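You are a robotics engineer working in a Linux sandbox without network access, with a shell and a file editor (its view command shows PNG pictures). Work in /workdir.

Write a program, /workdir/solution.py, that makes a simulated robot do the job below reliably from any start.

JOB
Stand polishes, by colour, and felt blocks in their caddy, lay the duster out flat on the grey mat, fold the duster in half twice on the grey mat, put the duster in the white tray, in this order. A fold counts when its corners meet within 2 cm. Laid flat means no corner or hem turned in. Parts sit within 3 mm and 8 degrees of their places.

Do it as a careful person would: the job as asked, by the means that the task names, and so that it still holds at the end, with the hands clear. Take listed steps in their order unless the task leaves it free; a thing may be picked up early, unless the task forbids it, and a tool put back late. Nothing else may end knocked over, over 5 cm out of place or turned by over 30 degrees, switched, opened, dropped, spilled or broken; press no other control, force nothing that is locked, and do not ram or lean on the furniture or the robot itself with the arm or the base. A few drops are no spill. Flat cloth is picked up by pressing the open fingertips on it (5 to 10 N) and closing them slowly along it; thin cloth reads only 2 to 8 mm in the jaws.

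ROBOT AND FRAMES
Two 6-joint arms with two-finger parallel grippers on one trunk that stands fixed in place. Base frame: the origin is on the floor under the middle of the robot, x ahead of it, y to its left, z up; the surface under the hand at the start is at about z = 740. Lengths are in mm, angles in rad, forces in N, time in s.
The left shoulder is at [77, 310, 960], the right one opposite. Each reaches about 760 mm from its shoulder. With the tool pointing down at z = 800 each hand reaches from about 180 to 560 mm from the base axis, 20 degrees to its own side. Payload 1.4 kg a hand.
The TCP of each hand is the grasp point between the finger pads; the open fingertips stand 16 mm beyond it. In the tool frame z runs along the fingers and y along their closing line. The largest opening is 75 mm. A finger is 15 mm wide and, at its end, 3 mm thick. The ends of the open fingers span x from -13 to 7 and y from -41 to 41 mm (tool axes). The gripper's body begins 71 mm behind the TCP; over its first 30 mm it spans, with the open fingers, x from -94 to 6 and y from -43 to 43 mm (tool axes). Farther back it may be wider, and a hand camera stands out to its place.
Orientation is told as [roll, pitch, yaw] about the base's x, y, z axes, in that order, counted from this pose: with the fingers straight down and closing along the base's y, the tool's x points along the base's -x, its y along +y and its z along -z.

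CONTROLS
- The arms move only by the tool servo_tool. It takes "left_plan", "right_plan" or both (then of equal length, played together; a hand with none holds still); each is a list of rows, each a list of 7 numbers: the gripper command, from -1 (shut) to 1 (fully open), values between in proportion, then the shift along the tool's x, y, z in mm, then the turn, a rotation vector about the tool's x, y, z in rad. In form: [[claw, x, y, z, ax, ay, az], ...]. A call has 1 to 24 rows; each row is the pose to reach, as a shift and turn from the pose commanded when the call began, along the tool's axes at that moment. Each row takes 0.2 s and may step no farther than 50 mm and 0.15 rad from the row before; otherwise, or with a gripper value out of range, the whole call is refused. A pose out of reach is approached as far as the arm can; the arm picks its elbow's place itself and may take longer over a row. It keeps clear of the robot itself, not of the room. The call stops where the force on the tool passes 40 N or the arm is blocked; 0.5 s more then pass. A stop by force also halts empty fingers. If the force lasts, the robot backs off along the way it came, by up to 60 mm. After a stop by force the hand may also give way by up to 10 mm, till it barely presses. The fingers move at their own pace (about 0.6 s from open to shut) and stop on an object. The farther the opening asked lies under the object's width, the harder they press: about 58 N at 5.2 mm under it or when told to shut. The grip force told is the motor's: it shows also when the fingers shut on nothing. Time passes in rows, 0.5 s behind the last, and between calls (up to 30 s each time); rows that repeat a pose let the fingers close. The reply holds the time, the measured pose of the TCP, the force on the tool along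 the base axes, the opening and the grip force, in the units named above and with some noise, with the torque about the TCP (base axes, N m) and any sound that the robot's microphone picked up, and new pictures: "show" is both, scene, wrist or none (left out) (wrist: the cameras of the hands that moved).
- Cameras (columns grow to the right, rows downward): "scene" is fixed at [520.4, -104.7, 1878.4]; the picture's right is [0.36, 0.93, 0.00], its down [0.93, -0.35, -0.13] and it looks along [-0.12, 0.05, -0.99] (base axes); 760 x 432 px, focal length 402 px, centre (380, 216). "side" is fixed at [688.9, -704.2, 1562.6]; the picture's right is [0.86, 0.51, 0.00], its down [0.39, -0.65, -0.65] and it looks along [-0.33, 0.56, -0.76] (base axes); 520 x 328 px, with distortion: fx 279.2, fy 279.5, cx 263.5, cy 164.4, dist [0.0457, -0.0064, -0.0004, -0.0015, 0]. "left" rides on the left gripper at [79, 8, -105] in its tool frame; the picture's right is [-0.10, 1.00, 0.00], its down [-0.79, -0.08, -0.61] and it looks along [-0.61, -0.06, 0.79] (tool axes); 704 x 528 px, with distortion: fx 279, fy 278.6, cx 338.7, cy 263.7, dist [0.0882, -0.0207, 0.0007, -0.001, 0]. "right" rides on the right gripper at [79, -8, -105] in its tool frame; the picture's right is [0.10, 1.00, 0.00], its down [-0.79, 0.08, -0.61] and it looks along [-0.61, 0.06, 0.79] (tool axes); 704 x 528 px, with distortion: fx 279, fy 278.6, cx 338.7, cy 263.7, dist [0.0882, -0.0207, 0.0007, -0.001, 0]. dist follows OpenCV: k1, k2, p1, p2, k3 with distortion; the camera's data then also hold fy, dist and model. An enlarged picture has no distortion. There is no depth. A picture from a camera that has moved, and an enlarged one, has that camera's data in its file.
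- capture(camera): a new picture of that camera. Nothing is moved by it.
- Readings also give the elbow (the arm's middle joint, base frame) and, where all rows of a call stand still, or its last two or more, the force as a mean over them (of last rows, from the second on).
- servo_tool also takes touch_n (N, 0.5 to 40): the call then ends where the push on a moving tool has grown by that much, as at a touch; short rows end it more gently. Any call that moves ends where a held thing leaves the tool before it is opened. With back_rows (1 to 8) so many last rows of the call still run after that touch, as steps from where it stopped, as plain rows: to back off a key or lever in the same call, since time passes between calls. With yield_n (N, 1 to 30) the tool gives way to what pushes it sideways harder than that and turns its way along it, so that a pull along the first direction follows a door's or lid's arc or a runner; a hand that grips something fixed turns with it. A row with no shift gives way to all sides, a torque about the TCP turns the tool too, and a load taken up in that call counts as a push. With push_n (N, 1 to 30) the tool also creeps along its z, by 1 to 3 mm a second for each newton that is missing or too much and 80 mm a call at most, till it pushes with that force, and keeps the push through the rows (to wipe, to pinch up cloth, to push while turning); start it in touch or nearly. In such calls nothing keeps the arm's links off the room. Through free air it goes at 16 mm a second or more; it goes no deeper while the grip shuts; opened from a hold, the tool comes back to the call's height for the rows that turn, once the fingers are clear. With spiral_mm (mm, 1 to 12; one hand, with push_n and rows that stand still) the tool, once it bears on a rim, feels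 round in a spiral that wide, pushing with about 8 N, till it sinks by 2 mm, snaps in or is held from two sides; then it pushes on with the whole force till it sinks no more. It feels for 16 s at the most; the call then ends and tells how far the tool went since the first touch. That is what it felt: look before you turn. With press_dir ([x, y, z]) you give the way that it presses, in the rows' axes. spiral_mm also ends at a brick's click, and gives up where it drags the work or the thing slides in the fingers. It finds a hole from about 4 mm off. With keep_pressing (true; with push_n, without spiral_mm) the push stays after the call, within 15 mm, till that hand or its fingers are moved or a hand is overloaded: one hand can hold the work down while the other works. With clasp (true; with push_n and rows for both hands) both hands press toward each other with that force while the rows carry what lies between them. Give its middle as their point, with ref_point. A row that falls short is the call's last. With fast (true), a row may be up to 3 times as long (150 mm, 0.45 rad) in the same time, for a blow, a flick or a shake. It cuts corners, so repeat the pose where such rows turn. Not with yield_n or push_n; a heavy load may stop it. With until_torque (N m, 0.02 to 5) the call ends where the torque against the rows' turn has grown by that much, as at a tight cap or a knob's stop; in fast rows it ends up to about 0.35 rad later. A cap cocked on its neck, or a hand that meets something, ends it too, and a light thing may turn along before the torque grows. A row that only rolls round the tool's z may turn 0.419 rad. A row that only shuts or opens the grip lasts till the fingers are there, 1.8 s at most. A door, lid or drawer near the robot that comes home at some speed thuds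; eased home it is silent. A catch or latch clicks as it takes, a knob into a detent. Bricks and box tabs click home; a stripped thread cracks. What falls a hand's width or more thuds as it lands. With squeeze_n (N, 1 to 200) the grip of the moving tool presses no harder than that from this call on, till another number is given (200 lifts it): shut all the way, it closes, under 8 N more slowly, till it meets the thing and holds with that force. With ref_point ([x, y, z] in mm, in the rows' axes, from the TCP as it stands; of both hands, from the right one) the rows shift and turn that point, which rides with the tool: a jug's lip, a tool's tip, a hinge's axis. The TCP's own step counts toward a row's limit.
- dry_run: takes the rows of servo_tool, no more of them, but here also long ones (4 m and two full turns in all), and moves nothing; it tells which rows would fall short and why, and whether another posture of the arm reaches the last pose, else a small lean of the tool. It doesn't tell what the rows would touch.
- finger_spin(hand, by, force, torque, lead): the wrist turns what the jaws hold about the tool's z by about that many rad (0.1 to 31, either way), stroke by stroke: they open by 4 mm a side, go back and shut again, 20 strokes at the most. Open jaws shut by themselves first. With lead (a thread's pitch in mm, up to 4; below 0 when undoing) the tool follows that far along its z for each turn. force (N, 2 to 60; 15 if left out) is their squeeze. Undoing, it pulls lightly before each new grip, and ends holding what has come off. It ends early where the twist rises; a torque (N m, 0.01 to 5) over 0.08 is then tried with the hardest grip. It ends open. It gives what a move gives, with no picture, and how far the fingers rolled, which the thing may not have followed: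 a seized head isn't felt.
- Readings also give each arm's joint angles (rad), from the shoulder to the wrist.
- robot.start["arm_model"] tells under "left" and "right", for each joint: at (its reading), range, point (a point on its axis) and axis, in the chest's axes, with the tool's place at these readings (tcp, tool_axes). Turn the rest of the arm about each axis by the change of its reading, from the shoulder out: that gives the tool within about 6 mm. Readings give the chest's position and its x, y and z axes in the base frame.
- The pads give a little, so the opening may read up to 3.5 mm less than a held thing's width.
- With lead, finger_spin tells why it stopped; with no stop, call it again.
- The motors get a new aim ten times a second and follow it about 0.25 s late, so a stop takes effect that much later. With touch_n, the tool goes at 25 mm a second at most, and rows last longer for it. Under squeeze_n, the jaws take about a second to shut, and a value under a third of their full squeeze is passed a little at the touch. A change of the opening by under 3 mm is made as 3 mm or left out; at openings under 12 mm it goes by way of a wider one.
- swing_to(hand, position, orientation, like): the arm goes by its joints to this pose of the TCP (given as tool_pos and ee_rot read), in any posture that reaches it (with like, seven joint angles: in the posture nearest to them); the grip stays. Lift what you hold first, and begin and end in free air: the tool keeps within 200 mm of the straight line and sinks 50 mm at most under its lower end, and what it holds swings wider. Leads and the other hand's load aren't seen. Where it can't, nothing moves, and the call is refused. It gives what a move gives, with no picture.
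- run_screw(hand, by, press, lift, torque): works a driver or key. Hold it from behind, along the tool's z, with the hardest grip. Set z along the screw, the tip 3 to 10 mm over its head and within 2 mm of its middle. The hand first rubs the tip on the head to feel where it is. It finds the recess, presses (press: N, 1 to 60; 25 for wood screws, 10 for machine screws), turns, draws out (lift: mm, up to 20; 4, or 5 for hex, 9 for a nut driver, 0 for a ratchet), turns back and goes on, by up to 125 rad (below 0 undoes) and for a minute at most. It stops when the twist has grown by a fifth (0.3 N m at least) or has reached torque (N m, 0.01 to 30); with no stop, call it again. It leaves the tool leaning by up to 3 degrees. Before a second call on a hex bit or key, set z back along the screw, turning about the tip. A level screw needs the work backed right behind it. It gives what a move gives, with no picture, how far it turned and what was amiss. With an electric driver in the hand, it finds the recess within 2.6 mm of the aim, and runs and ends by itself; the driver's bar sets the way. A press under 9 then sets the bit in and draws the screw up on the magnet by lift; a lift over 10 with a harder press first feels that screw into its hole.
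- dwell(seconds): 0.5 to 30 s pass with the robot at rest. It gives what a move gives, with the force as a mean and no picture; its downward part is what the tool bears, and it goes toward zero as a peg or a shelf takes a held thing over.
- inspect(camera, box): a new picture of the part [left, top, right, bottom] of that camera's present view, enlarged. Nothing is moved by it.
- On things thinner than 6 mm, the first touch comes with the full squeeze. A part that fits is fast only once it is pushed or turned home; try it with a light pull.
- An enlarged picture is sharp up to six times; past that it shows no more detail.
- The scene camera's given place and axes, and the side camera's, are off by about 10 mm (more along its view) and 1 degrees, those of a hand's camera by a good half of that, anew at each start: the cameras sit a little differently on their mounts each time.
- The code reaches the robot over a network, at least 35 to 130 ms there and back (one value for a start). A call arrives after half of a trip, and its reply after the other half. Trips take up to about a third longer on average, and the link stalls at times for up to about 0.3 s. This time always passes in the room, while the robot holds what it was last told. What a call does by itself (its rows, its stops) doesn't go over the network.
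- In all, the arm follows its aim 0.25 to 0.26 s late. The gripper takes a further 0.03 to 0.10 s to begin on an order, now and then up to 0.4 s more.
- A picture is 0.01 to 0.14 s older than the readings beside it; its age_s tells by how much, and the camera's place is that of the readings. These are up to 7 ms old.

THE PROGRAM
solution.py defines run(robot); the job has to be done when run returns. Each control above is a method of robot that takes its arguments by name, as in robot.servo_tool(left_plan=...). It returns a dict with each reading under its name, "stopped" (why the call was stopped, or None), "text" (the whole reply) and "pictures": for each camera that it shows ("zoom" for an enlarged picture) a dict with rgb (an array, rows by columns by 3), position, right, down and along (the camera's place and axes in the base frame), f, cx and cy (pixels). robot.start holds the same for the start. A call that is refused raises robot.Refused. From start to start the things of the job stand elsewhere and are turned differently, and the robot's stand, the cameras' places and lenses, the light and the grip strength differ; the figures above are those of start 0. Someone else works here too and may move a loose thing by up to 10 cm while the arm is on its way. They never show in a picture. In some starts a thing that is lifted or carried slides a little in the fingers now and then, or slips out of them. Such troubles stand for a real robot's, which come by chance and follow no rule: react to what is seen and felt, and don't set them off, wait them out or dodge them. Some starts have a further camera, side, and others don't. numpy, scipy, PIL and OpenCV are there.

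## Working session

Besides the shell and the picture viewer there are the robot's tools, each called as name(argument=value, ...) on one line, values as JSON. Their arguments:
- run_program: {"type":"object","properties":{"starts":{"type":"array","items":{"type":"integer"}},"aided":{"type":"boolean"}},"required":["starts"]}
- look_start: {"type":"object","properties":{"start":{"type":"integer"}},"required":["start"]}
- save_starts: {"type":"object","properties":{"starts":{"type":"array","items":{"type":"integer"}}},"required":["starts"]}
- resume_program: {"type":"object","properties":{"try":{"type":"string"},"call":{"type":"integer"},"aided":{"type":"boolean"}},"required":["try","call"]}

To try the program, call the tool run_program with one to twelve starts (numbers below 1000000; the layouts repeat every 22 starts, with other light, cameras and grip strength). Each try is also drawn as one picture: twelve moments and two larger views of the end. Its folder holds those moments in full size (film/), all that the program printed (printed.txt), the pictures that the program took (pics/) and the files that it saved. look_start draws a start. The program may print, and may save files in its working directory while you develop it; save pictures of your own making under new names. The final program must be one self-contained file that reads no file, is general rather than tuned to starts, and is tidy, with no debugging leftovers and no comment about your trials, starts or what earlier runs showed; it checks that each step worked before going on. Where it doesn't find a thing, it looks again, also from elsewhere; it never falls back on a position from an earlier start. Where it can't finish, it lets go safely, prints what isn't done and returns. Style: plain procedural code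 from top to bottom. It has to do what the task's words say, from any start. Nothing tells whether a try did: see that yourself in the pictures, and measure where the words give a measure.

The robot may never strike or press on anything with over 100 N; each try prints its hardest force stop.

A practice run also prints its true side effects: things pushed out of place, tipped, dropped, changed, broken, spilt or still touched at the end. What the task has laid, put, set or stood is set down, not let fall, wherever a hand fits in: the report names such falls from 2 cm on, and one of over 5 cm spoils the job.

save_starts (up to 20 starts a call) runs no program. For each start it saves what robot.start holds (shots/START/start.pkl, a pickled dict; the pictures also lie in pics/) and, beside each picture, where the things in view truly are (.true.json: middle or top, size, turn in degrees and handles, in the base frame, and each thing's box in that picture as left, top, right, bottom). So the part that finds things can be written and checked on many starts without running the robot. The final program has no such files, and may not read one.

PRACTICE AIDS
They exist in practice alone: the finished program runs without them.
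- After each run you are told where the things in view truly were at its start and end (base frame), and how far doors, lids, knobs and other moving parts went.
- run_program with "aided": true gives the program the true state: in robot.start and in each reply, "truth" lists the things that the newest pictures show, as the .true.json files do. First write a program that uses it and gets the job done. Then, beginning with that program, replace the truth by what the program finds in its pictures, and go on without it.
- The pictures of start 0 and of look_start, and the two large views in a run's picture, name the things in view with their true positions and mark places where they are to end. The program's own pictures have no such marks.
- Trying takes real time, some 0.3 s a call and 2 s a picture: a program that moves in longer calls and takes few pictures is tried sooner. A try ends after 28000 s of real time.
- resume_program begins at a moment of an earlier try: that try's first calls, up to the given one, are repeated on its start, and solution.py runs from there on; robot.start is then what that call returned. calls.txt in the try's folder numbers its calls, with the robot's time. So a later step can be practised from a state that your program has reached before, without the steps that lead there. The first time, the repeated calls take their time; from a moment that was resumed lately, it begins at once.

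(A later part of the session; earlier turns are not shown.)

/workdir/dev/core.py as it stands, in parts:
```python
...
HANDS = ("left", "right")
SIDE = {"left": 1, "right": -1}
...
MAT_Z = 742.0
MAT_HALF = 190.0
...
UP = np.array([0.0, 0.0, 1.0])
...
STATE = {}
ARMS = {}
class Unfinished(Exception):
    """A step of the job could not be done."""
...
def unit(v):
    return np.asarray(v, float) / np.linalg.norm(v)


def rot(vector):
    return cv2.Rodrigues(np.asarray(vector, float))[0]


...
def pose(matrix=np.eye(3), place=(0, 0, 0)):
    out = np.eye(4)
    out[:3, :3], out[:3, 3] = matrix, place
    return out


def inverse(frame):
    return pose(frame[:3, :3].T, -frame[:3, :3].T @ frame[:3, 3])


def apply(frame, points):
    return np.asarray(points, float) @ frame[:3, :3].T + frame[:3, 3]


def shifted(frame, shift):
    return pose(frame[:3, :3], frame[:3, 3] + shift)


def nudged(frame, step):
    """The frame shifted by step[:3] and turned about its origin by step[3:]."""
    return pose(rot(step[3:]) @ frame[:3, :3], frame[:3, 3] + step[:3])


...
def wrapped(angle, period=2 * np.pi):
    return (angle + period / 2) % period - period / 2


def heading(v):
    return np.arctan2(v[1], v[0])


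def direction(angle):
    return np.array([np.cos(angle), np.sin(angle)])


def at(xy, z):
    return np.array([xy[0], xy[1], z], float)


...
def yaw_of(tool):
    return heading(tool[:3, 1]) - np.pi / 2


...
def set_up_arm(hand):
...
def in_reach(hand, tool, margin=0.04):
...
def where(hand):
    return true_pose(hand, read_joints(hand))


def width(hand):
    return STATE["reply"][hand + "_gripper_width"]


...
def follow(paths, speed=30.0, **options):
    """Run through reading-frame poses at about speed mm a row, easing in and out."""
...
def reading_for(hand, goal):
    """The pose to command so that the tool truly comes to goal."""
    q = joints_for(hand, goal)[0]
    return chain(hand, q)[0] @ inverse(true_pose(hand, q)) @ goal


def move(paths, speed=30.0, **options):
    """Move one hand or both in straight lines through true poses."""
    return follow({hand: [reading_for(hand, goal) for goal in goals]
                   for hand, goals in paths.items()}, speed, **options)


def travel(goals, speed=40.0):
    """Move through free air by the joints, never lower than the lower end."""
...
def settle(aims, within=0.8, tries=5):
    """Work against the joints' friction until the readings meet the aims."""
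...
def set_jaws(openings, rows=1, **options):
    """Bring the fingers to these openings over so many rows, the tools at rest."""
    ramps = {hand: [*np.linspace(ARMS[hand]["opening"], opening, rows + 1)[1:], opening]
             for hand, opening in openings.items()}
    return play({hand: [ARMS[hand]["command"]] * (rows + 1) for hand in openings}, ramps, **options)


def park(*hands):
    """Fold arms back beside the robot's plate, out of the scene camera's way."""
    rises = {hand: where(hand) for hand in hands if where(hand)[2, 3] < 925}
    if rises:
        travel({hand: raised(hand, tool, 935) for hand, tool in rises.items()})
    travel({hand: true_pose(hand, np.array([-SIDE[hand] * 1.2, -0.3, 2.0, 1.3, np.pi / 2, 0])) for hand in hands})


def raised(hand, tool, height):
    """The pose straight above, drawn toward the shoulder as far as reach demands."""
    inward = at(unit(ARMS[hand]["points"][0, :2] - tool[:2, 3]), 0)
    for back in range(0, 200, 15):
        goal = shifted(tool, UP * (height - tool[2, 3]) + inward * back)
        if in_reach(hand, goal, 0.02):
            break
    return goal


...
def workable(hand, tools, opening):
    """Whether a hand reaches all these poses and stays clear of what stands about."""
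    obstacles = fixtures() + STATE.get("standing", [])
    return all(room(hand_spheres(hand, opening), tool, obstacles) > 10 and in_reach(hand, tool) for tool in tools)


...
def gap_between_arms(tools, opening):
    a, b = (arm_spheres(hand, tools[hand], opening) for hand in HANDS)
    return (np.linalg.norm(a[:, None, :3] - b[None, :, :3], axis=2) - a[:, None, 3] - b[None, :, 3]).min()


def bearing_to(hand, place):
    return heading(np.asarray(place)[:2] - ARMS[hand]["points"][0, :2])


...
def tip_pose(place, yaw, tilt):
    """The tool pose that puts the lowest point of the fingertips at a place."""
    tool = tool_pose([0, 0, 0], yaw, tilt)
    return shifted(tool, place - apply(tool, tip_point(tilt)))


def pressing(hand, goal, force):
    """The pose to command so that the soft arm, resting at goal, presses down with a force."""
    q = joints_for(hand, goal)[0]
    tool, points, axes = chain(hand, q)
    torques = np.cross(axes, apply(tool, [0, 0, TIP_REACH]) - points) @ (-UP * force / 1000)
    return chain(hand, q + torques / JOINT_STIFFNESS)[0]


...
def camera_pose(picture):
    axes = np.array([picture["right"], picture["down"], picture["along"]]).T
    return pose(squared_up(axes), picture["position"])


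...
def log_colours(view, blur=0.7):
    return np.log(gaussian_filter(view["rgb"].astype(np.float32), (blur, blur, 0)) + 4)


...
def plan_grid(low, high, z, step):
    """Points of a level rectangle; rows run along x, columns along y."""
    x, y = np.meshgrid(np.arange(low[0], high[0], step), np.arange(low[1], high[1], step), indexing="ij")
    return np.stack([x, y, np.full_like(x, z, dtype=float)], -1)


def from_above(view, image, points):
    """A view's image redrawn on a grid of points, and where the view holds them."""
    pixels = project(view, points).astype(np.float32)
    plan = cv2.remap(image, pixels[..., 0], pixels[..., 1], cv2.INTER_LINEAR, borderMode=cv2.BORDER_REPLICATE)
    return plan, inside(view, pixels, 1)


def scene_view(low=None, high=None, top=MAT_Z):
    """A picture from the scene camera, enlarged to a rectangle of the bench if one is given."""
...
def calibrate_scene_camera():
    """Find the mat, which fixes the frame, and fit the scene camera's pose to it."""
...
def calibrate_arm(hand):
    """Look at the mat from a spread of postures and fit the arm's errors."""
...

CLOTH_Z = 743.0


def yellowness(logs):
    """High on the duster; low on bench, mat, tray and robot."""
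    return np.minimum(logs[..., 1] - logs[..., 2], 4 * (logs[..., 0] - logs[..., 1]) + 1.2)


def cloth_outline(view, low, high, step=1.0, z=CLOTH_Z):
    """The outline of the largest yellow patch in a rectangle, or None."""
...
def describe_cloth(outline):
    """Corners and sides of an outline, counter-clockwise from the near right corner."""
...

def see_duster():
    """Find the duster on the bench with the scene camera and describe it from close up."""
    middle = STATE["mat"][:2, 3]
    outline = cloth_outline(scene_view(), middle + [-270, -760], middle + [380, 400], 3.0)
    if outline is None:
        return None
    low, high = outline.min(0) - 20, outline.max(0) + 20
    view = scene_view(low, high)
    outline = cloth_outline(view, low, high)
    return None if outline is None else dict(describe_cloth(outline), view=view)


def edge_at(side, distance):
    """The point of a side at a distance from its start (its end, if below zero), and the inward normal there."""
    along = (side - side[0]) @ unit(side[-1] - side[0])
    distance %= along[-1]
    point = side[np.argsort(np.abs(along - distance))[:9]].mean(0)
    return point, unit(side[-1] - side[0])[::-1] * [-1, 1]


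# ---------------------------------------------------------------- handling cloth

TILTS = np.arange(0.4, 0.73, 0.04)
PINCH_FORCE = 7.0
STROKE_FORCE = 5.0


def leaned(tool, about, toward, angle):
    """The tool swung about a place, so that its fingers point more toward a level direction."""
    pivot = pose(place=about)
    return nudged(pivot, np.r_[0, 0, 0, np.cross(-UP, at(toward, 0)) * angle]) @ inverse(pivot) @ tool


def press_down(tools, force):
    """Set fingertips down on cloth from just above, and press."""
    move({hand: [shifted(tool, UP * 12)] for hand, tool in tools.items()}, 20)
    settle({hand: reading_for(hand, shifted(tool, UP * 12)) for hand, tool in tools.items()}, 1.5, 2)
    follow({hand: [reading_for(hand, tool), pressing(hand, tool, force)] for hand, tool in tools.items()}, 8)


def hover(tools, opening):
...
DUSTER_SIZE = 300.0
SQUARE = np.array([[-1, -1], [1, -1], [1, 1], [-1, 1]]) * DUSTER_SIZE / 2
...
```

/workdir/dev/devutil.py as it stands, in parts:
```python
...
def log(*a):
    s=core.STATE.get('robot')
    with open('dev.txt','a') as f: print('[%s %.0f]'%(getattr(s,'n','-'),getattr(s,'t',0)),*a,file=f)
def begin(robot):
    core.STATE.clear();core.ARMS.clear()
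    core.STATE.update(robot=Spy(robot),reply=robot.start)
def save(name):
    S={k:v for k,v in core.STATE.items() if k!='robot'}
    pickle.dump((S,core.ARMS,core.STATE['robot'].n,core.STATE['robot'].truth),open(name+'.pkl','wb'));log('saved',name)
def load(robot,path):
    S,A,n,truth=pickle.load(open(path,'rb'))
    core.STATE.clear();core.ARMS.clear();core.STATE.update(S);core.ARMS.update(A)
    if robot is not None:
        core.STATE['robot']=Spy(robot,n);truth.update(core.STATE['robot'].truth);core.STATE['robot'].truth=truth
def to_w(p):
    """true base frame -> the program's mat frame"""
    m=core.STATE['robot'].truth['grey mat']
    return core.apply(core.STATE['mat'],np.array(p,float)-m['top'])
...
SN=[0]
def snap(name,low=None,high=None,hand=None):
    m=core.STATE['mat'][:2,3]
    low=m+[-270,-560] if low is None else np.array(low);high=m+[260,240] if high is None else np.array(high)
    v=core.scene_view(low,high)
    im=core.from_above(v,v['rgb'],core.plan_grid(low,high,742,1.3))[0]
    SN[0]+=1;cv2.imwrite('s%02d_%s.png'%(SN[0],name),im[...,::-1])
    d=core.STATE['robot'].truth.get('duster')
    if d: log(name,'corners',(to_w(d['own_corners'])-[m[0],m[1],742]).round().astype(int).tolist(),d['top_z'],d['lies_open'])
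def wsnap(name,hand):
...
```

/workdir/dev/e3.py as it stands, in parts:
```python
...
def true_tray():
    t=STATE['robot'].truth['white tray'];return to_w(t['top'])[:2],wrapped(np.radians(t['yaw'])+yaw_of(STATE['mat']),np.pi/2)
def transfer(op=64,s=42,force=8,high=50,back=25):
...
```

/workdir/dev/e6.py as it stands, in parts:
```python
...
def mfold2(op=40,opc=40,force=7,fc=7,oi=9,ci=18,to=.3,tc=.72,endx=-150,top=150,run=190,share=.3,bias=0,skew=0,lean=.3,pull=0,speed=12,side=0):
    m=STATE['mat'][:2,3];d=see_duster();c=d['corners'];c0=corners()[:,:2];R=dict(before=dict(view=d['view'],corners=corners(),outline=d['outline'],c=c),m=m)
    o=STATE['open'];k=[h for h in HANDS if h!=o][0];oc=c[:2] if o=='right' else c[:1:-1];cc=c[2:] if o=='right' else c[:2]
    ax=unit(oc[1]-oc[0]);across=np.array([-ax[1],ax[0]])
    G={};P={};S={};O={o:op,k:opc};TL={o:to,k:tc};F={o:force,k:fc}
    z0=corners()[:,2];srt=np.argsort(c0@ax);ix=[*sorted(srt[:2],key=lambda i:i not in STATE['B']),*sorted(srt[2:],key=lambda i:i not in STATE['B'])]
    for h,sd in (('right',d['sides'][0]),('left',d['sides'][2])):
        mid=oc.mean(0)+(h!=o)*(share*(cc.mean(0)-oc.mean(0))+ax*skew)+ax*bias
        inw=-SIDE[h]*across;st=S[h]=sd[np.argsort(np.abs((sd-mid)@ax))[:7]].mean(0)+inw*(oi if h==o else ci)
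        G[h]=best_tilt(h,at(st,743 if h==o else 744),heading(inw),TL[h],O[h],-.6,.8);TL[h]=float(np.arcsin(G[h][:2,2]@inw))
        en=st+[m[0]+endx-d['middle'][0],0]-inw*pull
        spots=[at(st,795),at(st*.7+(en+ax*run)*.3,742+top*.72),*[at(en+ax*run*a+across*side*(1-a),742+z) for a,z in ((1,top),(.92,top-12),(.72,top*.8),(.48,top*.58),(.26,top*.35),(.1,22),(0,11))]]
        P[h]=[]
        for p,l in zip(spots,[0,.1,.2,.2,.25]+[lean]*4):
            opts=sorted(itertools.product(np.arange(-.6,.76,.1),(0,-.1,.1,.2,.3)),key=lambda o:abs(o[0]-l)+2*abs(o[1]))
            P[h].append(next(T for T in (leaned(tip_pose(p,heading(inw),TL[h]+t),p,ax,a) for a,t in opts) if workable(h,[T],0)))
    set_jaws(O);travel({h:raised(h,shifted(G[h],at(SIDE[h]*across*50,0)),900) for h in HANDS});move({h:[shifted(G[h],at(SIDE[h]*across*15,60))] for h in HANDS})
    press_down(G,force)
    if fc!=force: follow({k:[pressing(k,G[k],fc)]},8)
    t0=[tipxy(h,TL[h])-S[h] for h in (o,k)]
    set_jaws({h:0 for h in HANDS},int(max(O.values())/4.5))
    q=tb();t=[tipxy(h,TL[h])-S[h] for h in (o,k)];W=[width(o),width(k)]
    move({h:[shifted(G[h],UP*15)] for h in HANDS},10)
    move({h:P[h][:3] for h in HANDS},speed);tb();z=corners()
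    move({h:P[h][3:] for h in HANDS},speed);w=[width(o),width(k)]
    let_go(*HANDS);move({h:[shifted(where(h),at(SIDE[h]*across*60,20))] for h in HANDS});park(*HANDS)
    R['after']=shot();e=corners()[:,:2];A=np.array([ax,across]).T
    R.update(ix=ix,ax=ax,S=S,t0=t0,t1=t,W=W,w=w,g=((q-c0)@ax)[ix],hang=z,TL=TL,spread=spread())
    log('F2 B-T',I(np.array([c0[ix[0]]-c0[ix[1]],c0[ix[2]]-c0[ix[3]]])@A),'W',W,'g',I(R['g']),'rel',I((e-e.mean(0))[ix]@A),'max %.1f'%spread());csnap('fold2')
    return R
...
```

View /workdir/out/a.png

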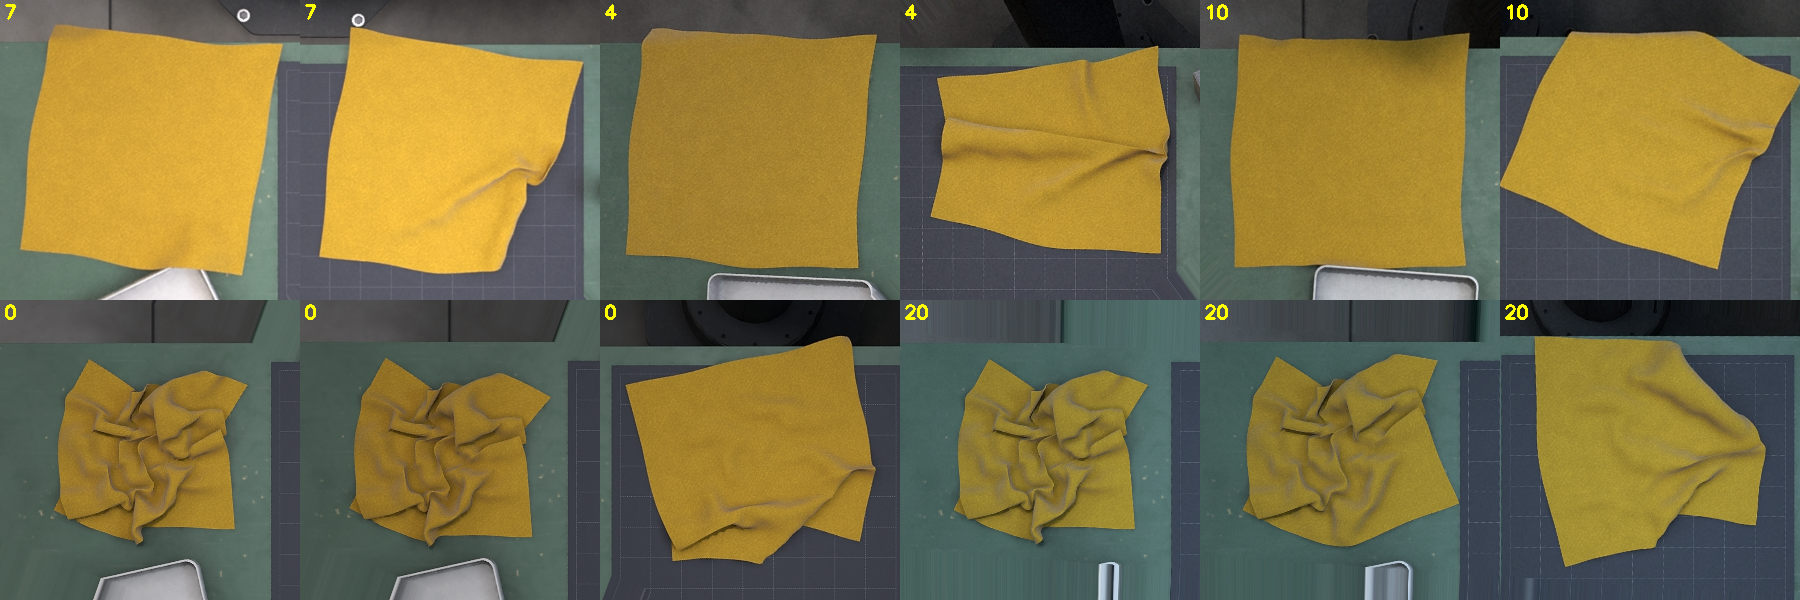

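```bash
cd /workdir/dev; mkdir -p old; cp -r src old/src_c8; git -C /workdir status >/dev/null 2>&1; rm src/77_shaking_out.py
cat > src/75_duster_handling.py <<'P'


# ---------------------------------------------------------------- handling cloth

TILTS = np.arange(0.4, 0.73, 0.04)
PINCH_FORCE = 7.0
STROKE_FORCE = 5.0


def leaned(tool, about, toward, angle):
    """The tool swung about a place, so that its fingers point more toward a level direction."""
    pivot = pose(place=about)
    return nudged(pivot, np.r_[0, 0, 0, np.cross(-UP, at(toward, 0)) * angle]) @ inverse(pivot) @ tool


def nearest_workable(hand, spot, yaw, tilt, opening=0, toward=(1, 0), lean=None):
    """The workable pose with the fingertips at a spot whose tilt and lean are nearest to the wish; or None."""
    leans = [0.0] if lean is None else np.arange(-0.6, 0.76, 0.1)
    changes = np.arange(-0.2, 0.41, 0.05 if lean is None else 0.1)
    for angle, change in sorted(itertools.product(leans, changes), key=lambda o: abs(o[0] - (lean or 0)) + 2 * abs(o[1])):
        tool = leaned(tip_pose(spot, yaw, tilt + change), spot, toward, angle)
        if workable(hand, [tool], opening):
            return tool
    return None


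def whole(paths):
    """Whether every hand has a pose for every step."""
    return all(path is not None and all(tool is not None for tool in path) for path in paths.values())


def hover(tools, opening):
    """Bring hands over their places from their own sides, the fingers set."""
    set_jaws({hand: opening for hand in tools})
    apart = 25 * (len(tools) - 1)
    for height, aside in ((900, 2 * apart), (815, 0.6 * apart)):
        travel({hand: raised(hand, shifted(tool, [0, SIDE[hand] * aside, 0]), height) for hand, tool in tools.items()})


def press_down(tools, forces):
    """Set fingertips down on cloth from just above, and press."""
    move({hand: [shifted(tool, UP * 12)] for hand, tool in tools.items()}, 20)
    settle({hand: reading_for(hand, shifted(tool, UP * 12)) for hand, tool in tools.items()}, 1.5, 2)
    follow({hand: [reading_for(hand, tool), pressing(hand, tool, force)]
            for (hand, tool), force in zip(tools.items(), itertools.cycle(forces))}, 8)


def has_cloth(hand):
    return width(hand) > 1.0


def pinch(cloth, tools, opening, forces=(PINCH_FORCE,)):
    """Pinch a ridge up between the fingers and lift it a little; if any hand gets none, all withdraw."""
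    hover(tools, opening)
    if has_moved(cloth):
        withdraw(*tools)
        return False
    press_down(tools, forces)
    log_press(tools)
    set_jaws({hand: 0 for hand in tools}, int(opening / 4.5))
    if all(map(has_cloth, tools)):
        move({hand: [shifted(tool, UP * 15)] for hand, tool in tools.items()}, 10)
    log_pinch(tools)
    if all(map(has_cloth, tools)):
        return True
    follow({hand: [pressing(hand, tool, 4)] for hand, tool in tools.items()}, 8)
    let_go(*tools, opening=opening + 4)
    return False


def let_go(*hands, opening=30):
    """Open the fingers where they are, draw them up out of the cloth and take the arms away."""
    set_jaws({hand: opening for hand in hands}, int(opening / 7))
    withdraw(*hands)


def withdraw(*hands):
    tools = {hand: where(hand) for hand in hands}
    apart = 50 * (len(hands) - 1)
    move({hand: [shifted(tool, UP * 35), raised(hand, shifted(tool, [0, SIDE[hand] * apart, 0]), tool[2, 3] + 100)]
          for hand, tool in tools.items()}, 15)
    park(*hands)


def sliding_path(hand, spots, swing, opening=0):
    """Poses that draw the fingertips through some spots, pointing away from the shoulder but for a swing."""
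    return [nearest_workable(hand, at(spot, CLOTH_Z), bearing_to(hand, spot) - SIDE[hand] * swing, 0.5, opening)
            for spot in spots]


def stroke(paths):
    """Slide cloth along under the pressed fingertips."""
    firsts = {hand: path[0] for hand, path in paths.items()}
    hover(firsts, 0)
    press_down(firsts, [STROKE_FORCE])
    follow({hand: [pressing(hand, tool, STROKE_FORCE) for tool in path[1:]] for hand, path in paths.items()}, 10)
    move({hand: [path[-1]] for hand, path in paths.items()}, 8)
    withdraw(*paths)
P
cat > src/77_laying_out.py <<'P'


# ---------------------------------------------------------------- laying the duster out

SWINGS = (0, 0.3, -0.3, 0.6, -0.6, 0.9, 1.2)
DRAG_OPENING = 34.0


def on_mat(points, margin):
    return np.abs(apply(inverse(STATE["mat"]), np.c_[points, np.zeros(len(points))])[:, :2]).max() < MAT_HALF - margin


def spot_near(outline, corner, yaw, margin):
    """The place nearest to a corner where both open fingertips stand on the cloth and on the bench."""
    soles = [along * direction(yaw) + aside * DRAG_OPENING / 2 * direction(yaw + np.pi / 2)
             for along in (0, 10) for aside in (-1, 1)]
    polygon = np.maximum(outline[::3], [STATE["mat"][0, 3] - MAT_HALF - 18, -np.inf]).astype(np.float32)
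    offsets = plan_grid((-120, -120), (120, 120), 0, 3)[..., :2].reshape(-1, 2)
    spots = (corner + offset for offset in offsets[np.argsort(np.linalg.norm(offsets, axis=1))])
    return next((spot for spot in spots
                 if all(cv2.pointPolygonTest(polygon, (spot + sole).tolist(), True) > margin for sole in soles)), corner)


def dragging_path(hand, start, end, yaws):
    """Workable poses along a straight line, all with one tilt; or None."""
    for tilt in TILTS:
        path = [tip_pose(at(start + (end - start) * part, CLOTH_Z), yaws[0] + (yaws[1] - yaws[0]) * part, tilt)
                for part in np.linspace(0, 1, 5)]
        if workable(hand, path[::-1], DRAG_OPENING):
            return path
    return None


def drag(cloth, paths):
    """Pinch the duster, draw it along just clear of the bench and set it down."""
    if pinch(cloth, {hand: path[0] for hand, path in paths.items()}, DRAG_OPENING):
        move({hand: [*(shifted(tool, UP * 20) for tool in path), shifted(path[-1], UP * 4)]
              for hand, path in paths.items()}, 18)
        let_go(*paths, opening=DRAG_OPENING)


def lift_corners_onto_mat(cloth, margin):
    """Carry the two corners that face the mat over its edge, which would turn them under."""
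    edge = STATE["mat"][1, 3] - MAT_HALF
    yaws = {hand: [-SIDE[hand] * turn for turn in (1.3, 0.8, 0.4)] for hand in HANDS}
    for beyond in (150, 110, 75, 50):
        paths = {}
        for hand, corner in zip(HANDS, cloth["corners"][[3, 2]]):
            starts = ((spot_near(cloth["outline"], corner, yaw, margin), yaw) for yaw in yaws[hand])
            tries = (dragging_path(hand, start, np.maximum(start, [0, edge + beyond]), (yaw, yaw)) for start, yaw in starts)
            paths[hand] = next((path for path in tries if path), None)
        if whole(paths):
            return drag(cloth, paths)
    drag_by_edge(cloth)


def drag_by_edge(cloth):
    """Pinch the middle of the edge that leads the way to the mat's middle and draw the duster there."""
    middle = STATE["mat"][:2, 3]
    way = 1 if middle[1] > cloth["middle"][1] else -1
    edge, inward = middle_of(cloth["sides"][1 + way])
    start = edge + 22 * inward
    end = np.array([np.clip(start[0], middle[0] - 50, middle[0]), middle[1] + way * (DUSTER_SIZE / 2 - 22)])
    for share, swing, hand in itertools.product((1, 0.75, 0.5, 0.3), (0, 0.25, 0.5), HANDS):
        yaws = [-SIDE[hand] * (np.pi / 2 - swing) + wrapped(turn, np.pi) for turn in (heading(inward) + np.pi / 2, 0)]
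        path = dragging_path(hand, start, start + (end - start) * share, yaws)
        if path:
            return drag(cloth, {hand: path})
    raise Unfinished("the duster lies out of reach")


def pull_corners(cloth):
    """Stroke a left and a right corner out to where they belong when the duster lies flat on the mat."""
    corners, middle = cloth["corners"], STATE["mat"][:2, 3] + [np.clip(440 - STATE["mat"][0, 3], -10, 10), 0]
    turn = np.clip(turn_of(corners), -0.04, 0.04)
    goals = middle + np.clip(corners.mean(0) - middle, -5, 5) + 1.02 * SQUARE @ rot(UP * turn)[:2, :2].T
    outward = ((goals - corners) * SQUARE).sum(1) / np.linalg.norm(SQUARE[0])
    need = outward + 0.5 * np.linalg.norm(goals - corners, axis=1)
    paths = {}
    for hand, choices in (("right", (0, 1)), ("left", (3, 2))):
        for k, swing in itertools.product(sorted(choices, key=lambda k: -need[k]), SWINGS):
            inset = 24 * unit(unit(corners[k - 1] - corners[k]) + unit(corners[k - 3] - corners[k]))
            spots = np.linspace(corners[k] + inset, goals[k] - 24 * unit(SQUARE[k]), 3)
            if need[k] > -3 and hand not in paths and whole({hand: (path := sliding_path(hand, spots, swing))}):
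                paths[hand] = path
    if paths:
        stroke(paths)


def free_corner(cloth):
    """Lift the duster near its worst corner till that hangs open, and lay it down trailing."""
    corners = cloth["corners"]
    k = np.argmin([np.linalg.norm(corners - corner, axis=1).sum() - blunt for corner, blunt in zip(corners, bluntness(cloth))])
    proper = corners[k - 1] + corners[k - 3] - corners[k - 2]
    inward = unit(corners[k - 2] - proper)
    depth = np.clip(2 * np.linalg.norm(cloth["outline"] - proper, axis=1).min() + 35, 80, 150)
    marks = [(0.6, 0.6), (0.7, 1.15), (1.1, 0.8), (1.5, 0.35), (1.7, 0.15)]
    for hand in sorted(HANDS, key=lambda hand: -SIDE[hand] * proper[1]):
        for swing in SWINGS:
            spot = proper + inward * depth
            yaw = bearing_to(hand, spot) - SIDE[hand] * swing
            path = [nearest_workable(hand, at(spot, CLOTH_Z), yaw, 0.5, DRAG_OPENING)]
            path += [nearest_workable(hand, at(proper + inward * depth * far, MAT_Z + depth * high), yaw, 0.5, 0, inward, 0)
                     for far, high in marks]
            if whole({hand: path}):
                if pinch(cloth, {hand: path[0]}, DRAG_OPENING):
                    move({hand: path[1:]}, 14)
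                    let_go(hand)
                return


def lay_out():
    """Bring the duster to lie flat and square on the mat; gives its description."""
    steps = []
    while len(steps) < 20:
        cloth = see_duster()
        log_cloth(cloth, steps)
        middle, stuck = STATE["mat"][:2, 3], steps[-3:] == ["pull"] * 3
        if lies_flat(cloth, 2 if stuck else 1) and on_mat(cloth["outline"], 4) and abs(turn_of(cloth["corners"])) < 0.12:
            return cloth
        if cloth["corners"][2:, 1].min() < middle[1] - MAT_HALF + 12 and steps.count("lift") < 3:
            lift_corners_onto_mat(cloth, 9 + 5 * steps.count("lift"))
            steps.append("lift")
        elif abs(cloth["middle"][1] - middle[1]) > 90 and steps.count("drag") < 3:
            drag_by_edge(cloth)
            steps.append("drag")
        elif steps[-4:] == ["pull"] * 4 and not lies_flat(cloth, 2):
            free_corner(cloth)
            steps.append("free")
        else:
            pull_corners(cloth)
            steps.append("pull")
    raise Unfinished("the duster will not lie flat")
P
python3 - <<'P'
s=open('src/70_duster_vision.py').read()
s=s.replace('CLOTH_Z = 743.0\n','CLOTH_Z = 743.0\nDUSTER_SIZE = 300.0\nSQUARE = np.array([[-1, -1], [1, -1], [1, 1], [-1, 1]]) * DUSTER_SIZE / 2\n')
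s=s[:s.index('def see_duster')]+'''def see_duster():
    """Find the duster on the bench with the scene camera and describe it from close up."""
    middle = STATE["mat"][:2, 3]
    for _ in range(2):
        outline = cloth_outline(scene_view(), middle + [-270, -760], middle + [380, 400], 3.0)
        if outline is not None:
            low, high = outline.min(0) - 20, outline.max(0) + 20
            view = scene_view(low, high)
            outline = cloth_outline(view, low, high)
        if outline is not None:
            return dict(describe_cloth(outline), view=view)
        park(*HANDS)
    raise Unfinished("the duster is not to be seen")


def has_moved(cloth):
    """Whether the duster now shows where it did not lie before."""
    points = plan_grid(cloth["outline"].min(0) - 120, cloth["outline"].max(0) + 120, CLOTH_Z, 4.0)
    view = scene_view()
    plan, seen = from_above(view, yellowness(log_colours(view)), points)
    polygon = cloth["outline"][::3].astype(np.float32)
    return sum(-120 < cv2.pointPolygonTest(polygon, point.tolist(), True) < -7 for point in points[seen & (plan > 0.8)][:, :2]) > 60


def point_of(side, mark):
    """The point of a side that lies level with a mark, along the side."""
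    return side[np.argsort(np.abs((side - mark) @ unit(side[-1] - side[0])))[:7]].mean(0)


def middle_of(side):
    """The middle of a side and the inward normal there."""
    return point_of(side, (side[0] + side[-1]) / 2), left_of(unit(side[-1] - side[0]))


def left_of(v):
    return np.array([-v[1], v[0]])


def bulges(side):
    """How far the points of a side stand out from the straight line between its corners."""
    return (side[0] - side) @ left_of(unit(side[-1] - side[0]))


def turn_of(corners):
    """The turn of the square that best fits four corners."""
    return np.angle((corners - corners.mean(0)) @ [1, 1j] @ (SQUARE @ [1, -1j]))


def bluntness(cloth):
    """How far each corner falls short of the point where its two edges would meet."""
    shortfalls = []
    for k in range(4):
        lines = []
        for side in (cloth["sides"][k], cloth["sides"][k - 1][::-1]):
            reach = np.linalg.norm(side - side[0], axis=1)
            piece = side[(reach > 35) & (reach < 90)]
            if len(piece) < 5:
                return [DUSTER_SIZE] * 4
            lines.append((piece.mean(0), np.linalg.svd(piece - piece.mean(0), full_matrices=False)[2][0]))
        (a, along_a), (b, along_b) = lines
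        meeting = a + along_a * np.linalg.lstsq(np.c_[along_a, -along_b], b - a, rcond=None)[0][0]
        shortfalls.append(np.linalg.norm(cloth["outline"] - meeting, axis=1).min())
    return shortfalls


def lies_flat(cloth, slack=1):
    """Whether the outline is that of the whole duster, with no corner or hem turned in."""
    corners = cloth["corners"]
    lengths = np.linalg.norm(corners - np.roll(corners, 1, axis=0), axis=1)
    diagonals = np.linalg.norm(corners[:2] - corners[2:], axis=1)
    return (lengths.min() > DUSTER_SIZE - 7 * slack and diagonals.min() > DUSTER_SIZE * 2 ** 0.5 - 10 * slack
            and cloth["area"] > (0.985 - 0.02 * slack) * DUSTER_SIZE ** 2 and max(bluntness(cloth)) < 8
            and max(np.abs(bulges(side)).max() for side in cloth["sides"]) < 12 + 2 * slack)
'''
open('src/70_duster_vision.py','w').write(s)
s=open('src/30_motion.py').read()
s=s.replace('''    """The pose straight above, drawn toward the shoulder as far as reach demands."""
    inward = at(unit(ARMS[hand]["points"][0, :2] - tool[:2, 3]), 0)
    for back in range(0, 200, 15):
        goal = shifted(tool, UP * (height - tool[2, 3]) + inward * back)
        if in_reach(hand, goal, 0.02):
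            break
    return goal''','''    """The pose straight above, drawn toward or away from the shoulder as far as reach demands."""
    inward = at(unit(ARMS[hand]["points"][0, :2] - tool[:2, 3]), 0)
    goals = [shifted(tool, UP * (height - tool[2, 3]) + inward * back) for back in sorted(range(195, -91, -15), key=abs)]
    return next((goal for goal in goals if in_reach(hand, goal, 0.03)), goals[0])''')
open('src/30_motion.py','w').write(s)
P
cat > src/80_folding.py <<'P'


# ---------------------------------------------------------------- folding

def fold_once(cloth, inset):
    """Pinch both ends of the middle line, let the halves hang together and lay them down.

    The half whose hem bulges goes beneath, so that it shows along the open side and
    can be pinched there for the second fold. Gives the side that is open (1 near,
    -1 far), or None if a hand got no cloth.
    """
    sides = cloth["sides"]
    way = 1 if bulges(sides[1]).mean() > bulges(sides[3]).mean() else -1
    across = unit(cloth["corners"][2:].mean(0) - cloth["corners"][:2].mean(0))
    trailing = way * left_of(across)
    shift = STATE["mat"][:2, 3] + [50 if way > 0 else -125, 0] - cloth["middle"]
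    descent = [(230, 163), (215, 143), (175, 128), (115, 98), (60, 53), (25, 23), (0, 10)]
    for stretch in (1.0, 0.9, 0.8):
        paths = {}
        for hand, side, offset in (("right", sides[0], TUNE["r1"]), ("left", sides[2], TUNE["l1"])):
            inward = -SIDE[hand] * across
            start = point_of(side, (side[0] + side[-1]) / 2 + offset * trailing) + inset * inward
            down = [at(start + shift + trailing * stretch * left, MAT_Z + high) for left, high in descent]
            up = [at(start, 800), at(start, 860), (at(start, 905) + down[0]) / 2]
            paths[hand] = [nearest_workable(hand, at(start, CLOTH_Z), heading(inward), 0.35, 36),
                           *(nearest_workable(hand, spot, heading(inward), 0.35, 30, trailing, lean)
                             for spot, lean in zip(up + down, [0.1] * 3 + [0.4] * 7))]
        if whole(paths):
            return way if lay_over(cloth, paths, 36, [PINCH_FORCE], 15) else None
    raise Unfinished("the duster lies out of reach")


def lay_over(cloth, paths, opening, forces, speed):
    if not pinch(cloth, {hand: path[0] for hand, path in paths.items()}, opening, forces):
        return False
    move({hand: path[1:] for hand, path in paths.items()}, speed)
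    let_go(*paths)
    return True


def turn_strip(cloth, way):
    """Slide the once-folded duster round by a quarter turn, its open side to the right."""
    middle = STATE["mat"][:2, 3]
    along = unit(cloth["corners"][2:].mean(0) - cloth["corners"][:2].mean(0))
    turn = (way + 1) * np.pi / 2 - heading(along)
    shift = np.array([middle[0] - 15, np.clip(-10, middle[1] - 95, middle[1] + 95)]) - cloth["middle"]
    choices = []
    for hand in HANDS:
        lever = SIDE[hand] * (120 * along - way * 50 * left_of(along))
        spots = [cloth["middle"] + shift * [min(1, 2.5 * part), part ** 3] + rot(UP * turn * part)[:2, :2] @ lever
                 for part in np.linspace(0, 1, 9)]
        paths = [(swing, sliding_path(hand, spots, swing)) for swing in (0, 0.4, -0.4, 0.8, -0.8, 1.2)]
        choices.append([(swing, path) for swing, path in paths if whole({hand: path})])

    def merit(pair):
        apart = min(gap_between_arms({hand: path[k] for hand, (_, path) in zip(HANDS, pair)}, 0) for k in (6, 8))
        return min(apart, 70) - 12 * sum(abs(swing) for swing, _ in pair)

    if not all(choices):
        raise Unfinished("the folded duster lies out of reach")
    stroke({hand: path for hand, (_, path) in zip(HANDS, max(itertools.product(*choices), key=merit))})


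def fold_again(cloth, inset):
    """Pinch the strip at the middle of its open side and of its crease, let it hang and lay it toward the robot."""
    sides = cloth["sides"]
    ahead = unit(sides[0][-1] - sides[0][0])
    hem, crease = (sides[0][0] + sides[0][-1]) / 2, (sides[2][0] + sides[2][-1]) / 2
    shift = np.array([STATE["mat"][0, 3] + TUNE["end"] - cloth["middle"][0], 0])
    descent = [(190, 150), (175, 138), (137, 120), (91, 87), (49, 52), (19, 22), (0, 11)]
    paths = {}
    for hand, side, mark, depth, tilt in (("left", sides[2], 0.7 * hem + 0.3 * crease + TUNE["l2"] * ahead, TUNE["ci"], 0.7),
                                          ("right", sides[0], hem + TUNE["r2"] * ahead, TUNE["oi"], 0.3)):
        inward = -SIDE[hand] * left_of(ahead)
        start = side[np.argsort(np.abs((side - mark) @ ahead))[:7]].mean(0) + (depth + inset) * inward
        down = [at(start + shift + ahead * left, MAT_Z + high) for left, high in descent]
        up = [at(start, 795), at(0.7 * start + 0.3 * down[0][:2], 850)]
        paths[hand] = [nearest_workable(hand, at(start, CLOTH_Z + (hand == "left")), heading(inward), tilt, TUNE["op"]),
                       *(nearest_workable(hand, spot, heading(inward), tilt, 0, ahead, lean)
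                         for spot, lean in zip(up + down, [0, 0.1, 0.2, 0.2, 0.25] + [0.3] * 4))]
    if not whole(paths):
        raise Unfinished("the folded duster lies out of reach")
    return lay_over(cloth, paths, TUNE["op"], [TUNE["fc"], PINCH_FORCE], 12)


TUNE = dict(r1=5, l1=-1, r2=5, l2=12, ci=7, oi=10, op=44, fc=10, end=-125)
P
cat > src/85_tray.py <<'P'


# ---------------------------------------------------------------- into the tray

TRAY_HALF = 105.0
TRAY_RIM_Z = 765.0
CREASE_OPENING = 26.0


def find_tray(view):
    """The middle and turn of the white tray in a scene view; or None."""
    middle, step = STATE["mat"][:2, 3], 2.0
    points = plan_grid(middle + [-200, -640], middle + [360, -60], TRAY_RIM_Z - 4, step)
    plan, seen = from_above(view, log_colours(view), points)
    pale = plan.min(-1)
    for lift in (0.55, 0.4, 0.7):
        mask = (seen & (pale > np.median(pale[seen]) + lift)).astype(np.uint8)
        for contour in cv2.findContours(mask, cv2.RETR_EXTERNAL, cv2.CHAIN_APPROX_NONE)[0]:
            place, size, turn = cv2.minAreaRect(points[contour[:, 0, 1], contour[:, 0, 0], :2].astype(np.float32))
            if np.abs(np.array(size) - 2 * TRAY_HALF).max() < 14:
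                return {"middle": np.array(place), "yaw": wrapped(np.radians(turn), np.pi / 2)}
    return None


def see_tray():
    middle = STATE["mat"][:2, 3]
    for _ in range(3):
        tray = find_tray(scene_view(middle + [-200, -640], middle + [360, -60], TRAY_RIM_Z))
        if tray:
            return tray
    raise Unfinished("the tray is not to be seen")


def in_tray(points, tray, margin=0):
    return np.abs((points - tray["middle"]) @ rot(UP * tray["yaw"])[:2, :2]).max() < TRAY_HALF - margin


def as_near_as_may_be(hand, spot, yaw, tilt, toward, lean):
    """A workable pose at a spot, or else a little lower and nearer to the shoulder."""
    back = at(unit(ARMS[hand]["points"][0, :2] - spot[:2]), -1)
    for distance in range(0, 90, 8):
        tool = nearest_workable(hand, spot + back * distance, yaw, tilt, 0, toward, lean)
        if tool is not None:
            return tool
    raise Unfinished("the tray is out of reach")


def carry_to_tray(cloth, tray):
    """Clamp the folded duster by its crease, let it hang, and draw it in over the tray's right rim."""
    edge, inward = middle_of(cloth["sides"][3])
    spot, yaw, tilt = at(edge + 5 * inward, CLOTH_Z + 3), heading(left_of(inward)), 0.68
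    grip = nearest_workable("right", spot, yaw, tilt, CREASE_OPENING, inward, 0.2)
    if grip is None:
        raise Unfinished("the folded duster lies out of reach")
    if not pinch(cloth, {"right": grip}, CREASE_OPENING):
        return
    move({"right": [as_near_as_may_be("right", spot + at(inward * far, high), yaw, tilt, inward, 0)
                    for far, high in ((10, 45), (45, 110), (70, 185))]}, 12)
    log_hang()
    way = direction(tray["yaw"] + np.pi / 2)
    marks = [(-135, 180, 0), (-85, 140, 0.1), (-35, 88, 0.2), (20, 48, 0.2), (68, 26, 0.2), (70, 12, 0.2)]
    descent = [as_near_as_may_be("right", at(tray["middle"] + way * far, MAT_Z + high), tray["yaw"], tilt, -way, lean)
               for far, high, lean in marks]
    travel({"right": descent[0]}, 14)
    move({"right": descent[1:]}, 10)
    let_go("right", opening=18)
P
cat build.py; python3 build.py
cat > e7.py <<'P'
import core
from core import *
from devutil import *
import pickle,traceback
I=lambda x:np.round(x).astype(int).tolist()
REC={}
def tb(): STATE['robot'].capture(camera='scene');return corners()
def spread(): e=corners()[:,:2];return max(np.linalg.norm(a-b) for a in e for b in e)
def cal(robot):
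    begin(robot)
    for h in HANDS: set_up_arm(h)
    park(*HANDS);calibrate_scene_camera()
    for h in HANDS: calibrate_arm(h)
    save('cal')
def pic(name,d,r=None,c=None):
    v=d['view'];c=(d['outline'].min(0)+d['outline'].max(0))/2 if c is None else c;r=r or np.ptp(d['outline'],axis=0).max()/2+20;s=r/130
    im,ok=from_above(v,v['rgb'],plan_grid(c-r,c+r-.01,744,s));im=(im*ok[...,None])[...,::-1].copy()
    for p in corners(): cv2.circle(im,tuple(np.round((p[:2]-c+r)[::-1]/s).astype(int).tolist()),2,(255,0,0),-1)
    SN[0]+=1;cv2.imwrite('s%02d_%s.png'%(SN[0],name),im)
def log_cloth(d,steps):
    c=d['corners'];log('L',steps[-1:],'A %.3f'%(d['area']/9e4),I(np.linalg.norm(c-np.roll(c,-1,0),axis=1)),I(bluntness(d)),I(d['middle']-STATE['mat'][:2,3]),STATE['robot'].truth['duster']['lies_open'])
    if steps: pic('L'+steps[-1],d,240,STATE['mat'][:2,3] if steps[-1]!='lift' else d['middle']);save('lay%d'%len(steps))
def log_press(tools): REC['tip']={h:(apply(where(h),[7,0,16])-apply(T,[7,0,16]))[:2] for h,T in tools.items()}
def log_pinch(tools): log('W',[(h[0],width(h),I(REC['tip'][h]),round(float(np.arccos(-T[2,2])),2)) for h,T in tools.items()])
def log_hang(): z=tb();log('hang',I(z-z.mean(0)),I(z[:,2].min()-742),width('right'))
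for f in (log,log_cloth,log_press,log_pinch,log_hang): setattr(core,f.__name__,f)
def keep(name,d):
    REC[name]=dict(view=d['view'],outline=d['outline'],c=d['corners'],true=corners(),m=STATE['mat'][:2,3]);pickle.dump(REC,open('rec.pkl','wb'));pic(name,d);save(name)
def guarded(f):
    def run(robot):
        try: f(robot)
        except Exception: log('EXC',traceback.format_exc()[-250:].replace('\n','|'))
    return run
def true_tray():
    t=STATE['robot'].truth['white tray'];return to_w(t['top'])[:2],wrapped(np.radians(t['yaw'])+yaw_of(STATE['mat']),np.pi/2)
def step1():
    for n in range(3):
        d=lay_out();keep('laid',d);way=fold_once(d,8+3*n)
        if way: break
    d=see_duster();e=corners()[:,:2];log('F1',way,I([e[0]-e[3],e[1]-e[2]]));keep('fold1',d)
    turn_strip(d,way);d=see_duster();keep('turned',d)
def step2():
    for n in range(3):
        d=see_duster();c0=corners()[:,:2];ax=unit(d['sides'][0][-1]-d['sides'][0][0]);A=np.array([ax,left_of(ax)]).T;ix=[3,0,2,1]
        if fold_again(d,2*n): break
    d=see_duster();e=corners()[:,:2];log('F2 B-T',I(np.array([c0[3]-c0[0],c0[2]-c0[1]])@A),'rel',I((e-e.mean(0))[ix]@A),'max %.1f'%spread());keep('fold2',d)
def step3():
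    for n in range(2):
        d=see_duster();tray=see_tray();t=true_tray();log('tray err',I(tray['middle']-t[0]),I(np.degrees(tray['yaw']-t[1])))
        carry_to_tray(d,tray);d=see_duster();e=corners();t2=true_tray();R=rot(UP*t2[1])[:2,:2];o=(d['outline']-t2[0])@R
        log('TR max %.1f'%spread(),I((e-e.mean(0))[[3,0,2,1],:2]@R[:,::-1]*[-1,1]),'z',I(e[:,2]-744),'box',I([o.min(0),o.max(0)]),'moved',I(t2[0]-t[0]));keep('tray',d)
        if in_tray(d['middle'],tray): break
P
cat > t_.py <<'P'
from e7 import *
import glob,time,json
for s in range(22):
    S=pickle.load(open('/workdir/shots/%d/start.pkl'%s,'rb'));T={t['name']:t for t in json.load(open(glob.glob('/workdir/shots/%d/pics/*scene*.true.json'%s)[0]))} if 0 else None
    break
print(glob.glob('/workdir/shots/0/*')+glob.glob('/workdir/shots/0/pics/*'))
P
python3 t_.py; head -c 400 $(ls /workdir/shots/0/pics/*scene*true.json)
```

```text
import glob
src=''.join(open(f).read() for f in sorted(glob.glob('/workdir/dev/src/*.py')))
open('/workdir/dev/core.py','w').write(src.rstrip()+'\n')
['/workdir/shots/0/start.pkl', '/workdir/shots/0/pics', '/workdir/shots/0/pics/000_scene.png', '/workdir/shots/0/pics/000_left.json', '/workdir/shots/0/pics/000_left.png', '/workdir/shots/0/pics/000_side.true.json', '/workdir/shots/0/pics/000_scene.json', '/workdir/shots/0/pics/000_scene.true.json', '/workdir/shots/0/pics/000_right.true.json', '/workdir/shots/0/pics/000_right.png', '/workdir/shots/0/pics/000_left.true.json', '/workdir/shots/0/pics/000_side.json', '/workdir/shots/0/pics/000_right.json', '/workdir/shots/0/pics/000_side.png']
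{"time_s": 0.0, "things": [{"name": "polish caddy", "centre": [556.0, 348.0, 757.0], "size": [238.0, 72.0, 34.0], "yaw": 83.0, "tilt": 0, "foot_top_z": [740.0, 774.0], "box": [488, 201, 579, 248]}, {"name": "coarse polish", "centre": [439.0, 284.0, 786.0], "size": [34.0, 34.0, 93.0], "yaw": -103.0, "tilt": 0, "foot_top_z": [740.0, 833.0], "box": [488, 186, 508, 202]}, {"name": "medium polish", "ce
```

```bash
cd /workdir/dev; cat > t_.py <<'P'
from e7 import *
import glob,time,json
load(None,'/workdir/runs/068_start10/cal.pkl');got=[]
core.drag=lambda cloth,paths:got.append(paths);core.drag_by_edge=lambda c:got.append(None)
for s in range(22):
    S=pickle.load(open('/workdir/shots/%d/start.pkl'%s,'rb'));T={t['name']:t for t in json.load(open('/workdir/shots/%d/pics/000_scene.true.json'%s))['things']}
    m=np.array(T['grey mat']['top']);STATE['mat']=pose(place=m);p=S['pictures']['scene'];v=dict(p,pose=camera_pose(p));t=find_tray(v);tt=T['white tray']
    c=np.array(T['duster']['own_corners'])[[1,2,3,0],:2];o=np.vstack([np.linspace(c[i],c[(i+1)%4],300,endpoint=False) for i in range(4)]);t0=time.time()
    lift_corners_onto_mat(describe_cloth(o),9);P=got[-1]
    print(s,I(m[:2]),I(c[2:,1]-m[1]+190),'tray',I(tt['top'][:2]),tt['yaw'],t and (I(t['middle']-tt['top'][:2]),I(np.degrees(wrapped(t['yaw']-np.radians(tt['yaw']),np.pi/2)))),P and [(I(np.degrees(yaw_of(P[h][0]))),round(float(np.arccos(-P[h][0][2,2])),2),I(P[h][0][:2,3]),I(P[h][-1][1,3]-m[1]+190)) for h in HANDS],P and round(min(gap_between_arms({h:P[h][k] for h in HANDS},34) for k in (0,4))),'%.1f'%(time.time()-t0))
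P
OMP_NUM_THREADS=1 python3 t_.py | sed 's/, /,/g'
```

```text
0 [475,-30] [-47,-30] tray [663,-394] -77.0 ([3,3],0) [(-74,0.6,[338,-265],153),(74,0.4,[472,-288],150)] 30 0.5
1 [475,-30] [9,31] tray [661,-379] -86.0 ([-9,-2],-1) [(-74,0.4,[295,-210],150),(74,0.4,[516,-232],150)] 61 0.2
2 [425,120] [13,27] tray [633,-188] -73.0 ([15,21],1) [(-74,0.4,[244,-61],150),(74,0.4,[466,-81],150)] 100 0.2
3 [475,70] [-5,-5] tray [687,-272] -82.0 ([-5,-11],0) [(-74,0.4,[294,-140],150),(74,0.4,[503,-149],150)] 68 0.2
4 [425,20] [-83,-59] tray [621,-333] -93.0 ([-4,-12],1) [(-74,0.4,[245,-250],150),(74,0.4,[473,-274],150)] 71 0.2
5 [425,170] [6,17] tray [615,-155] -88.0 ([12,-1],2) [(-74,0.4,[245,-21],150),(74,0.6,[475,-41],147)] 115 0.5
6 [475,20] [4,28] tray [673,-306] -85.0 ([35,10],1) [(-74,0.4,[294,-163],150),(74,0.4,[518,-187],150)] 74 0.2
7 [475,120] [-47,6] tray [671,-224] -64.0 ([5,6],-1) [(-74,0.4,[293,-88],150),(74,0.64,[531,-139],146)] 111 0.5
8 [425,20] [11,30] tray [638,-335] -91.0 ([-1,-2],0) [(-74,0.4,[244,-158],150),(74,0.4,[472,-180],150)] 91 0.2
9 [425,70] [-75,-79] tray [657,-248] -89.0 ([1,24],-1) [(-74,0.4,[245,-214],150),(74,0.4,[461,-219],150)] 68 0.3
10 [425,170] [-75,-70] tray [604,-192] -94.0 ([-9,-17],1) [(-74,0.4,[243,-105],150),(74,0.56,[461,-121],148)] 104 0.6
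11 [475,-30] [6,13] tray [663,-352] -90.0 ([-4,-2],0) [(-74,0.4,[295,-225],150),(74,0.4,[508,-238],150)] 53 0.3
12 [475,70] [-35,-5] tray [688,-273] -81.0 ([-14,18],-1) [(-74,0.4,[294,-146],150),(74,0.52,[532,-178],148)] 93 0.5
13 [475,120] [14,18] tray [679,-205] -79.0 ([18,-11],0) [(-74,0.4,[293,-67],150),(74,0.6,[514,-83],147)] 103 0.8
14 [425,20] [-49,-55] tray [633,-304] -93.0 ([3,0],0) [(-74,0.4,[243,-240],150),(74,0.4,[469,-246],150)] 67 0.2
15 [425,20] [-22,-17] tray [654,-319] -93.0 ([-13,2],-1) [(-74,0.4,[243,-202],150),(74,0.4,[469,-216],150)] 78 0.2
16 [425,20] [20,9] tray [610,-291] -83.0 ([3,-20],-1) [(-74,0.4,[245,-173],150),(74,0.4,[457,-177],150)] 74 0.2
17 [475,170] [-10,4] tray [660,-178] -83.0 ([-18,7],0) [(-74,0.4,[295,-34],150),(74,0.72,[512,-59],145)] 100 0.8
18 [475,20] [-39,-21] tray [656,-315] -89.0 ([15,17],-1) [(-74,0.4,[294,-209],150),(74,0.4,[512,-230],150)] 61 0.2
19 [475,70] [12,21] tray [653,-279] -94.0 ([2,-26],2) [(-74,0.4,[294,-117],150),(74,0.44,[512,-132],150)] 81 0.2
20 [475,70] [-47,-30] tray [665,-265] -79.0 ([16,-12],-1) [(-74,0.4,[339,-168],150),(74,0.4,[472,-188],150)] 23 0.2
21 [475,70] [-45,-32] tray [662,-274] -72.0 ([-6,-25],0) [(-74,0.4,[295,-170],150),(74,0.4,[506,-189],150)] 68 0.2
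```

```bash
cd /workdir/dev; cat > ../solution.py <<'P'
import sys,os; sys.path.insert(0,'/workdir/dev')
from e7 import *
@guarded
def run(robot):
    LIMIT[0]=750;cal(robot);step1();step2();step3()
P
```

```text
(no output)
```

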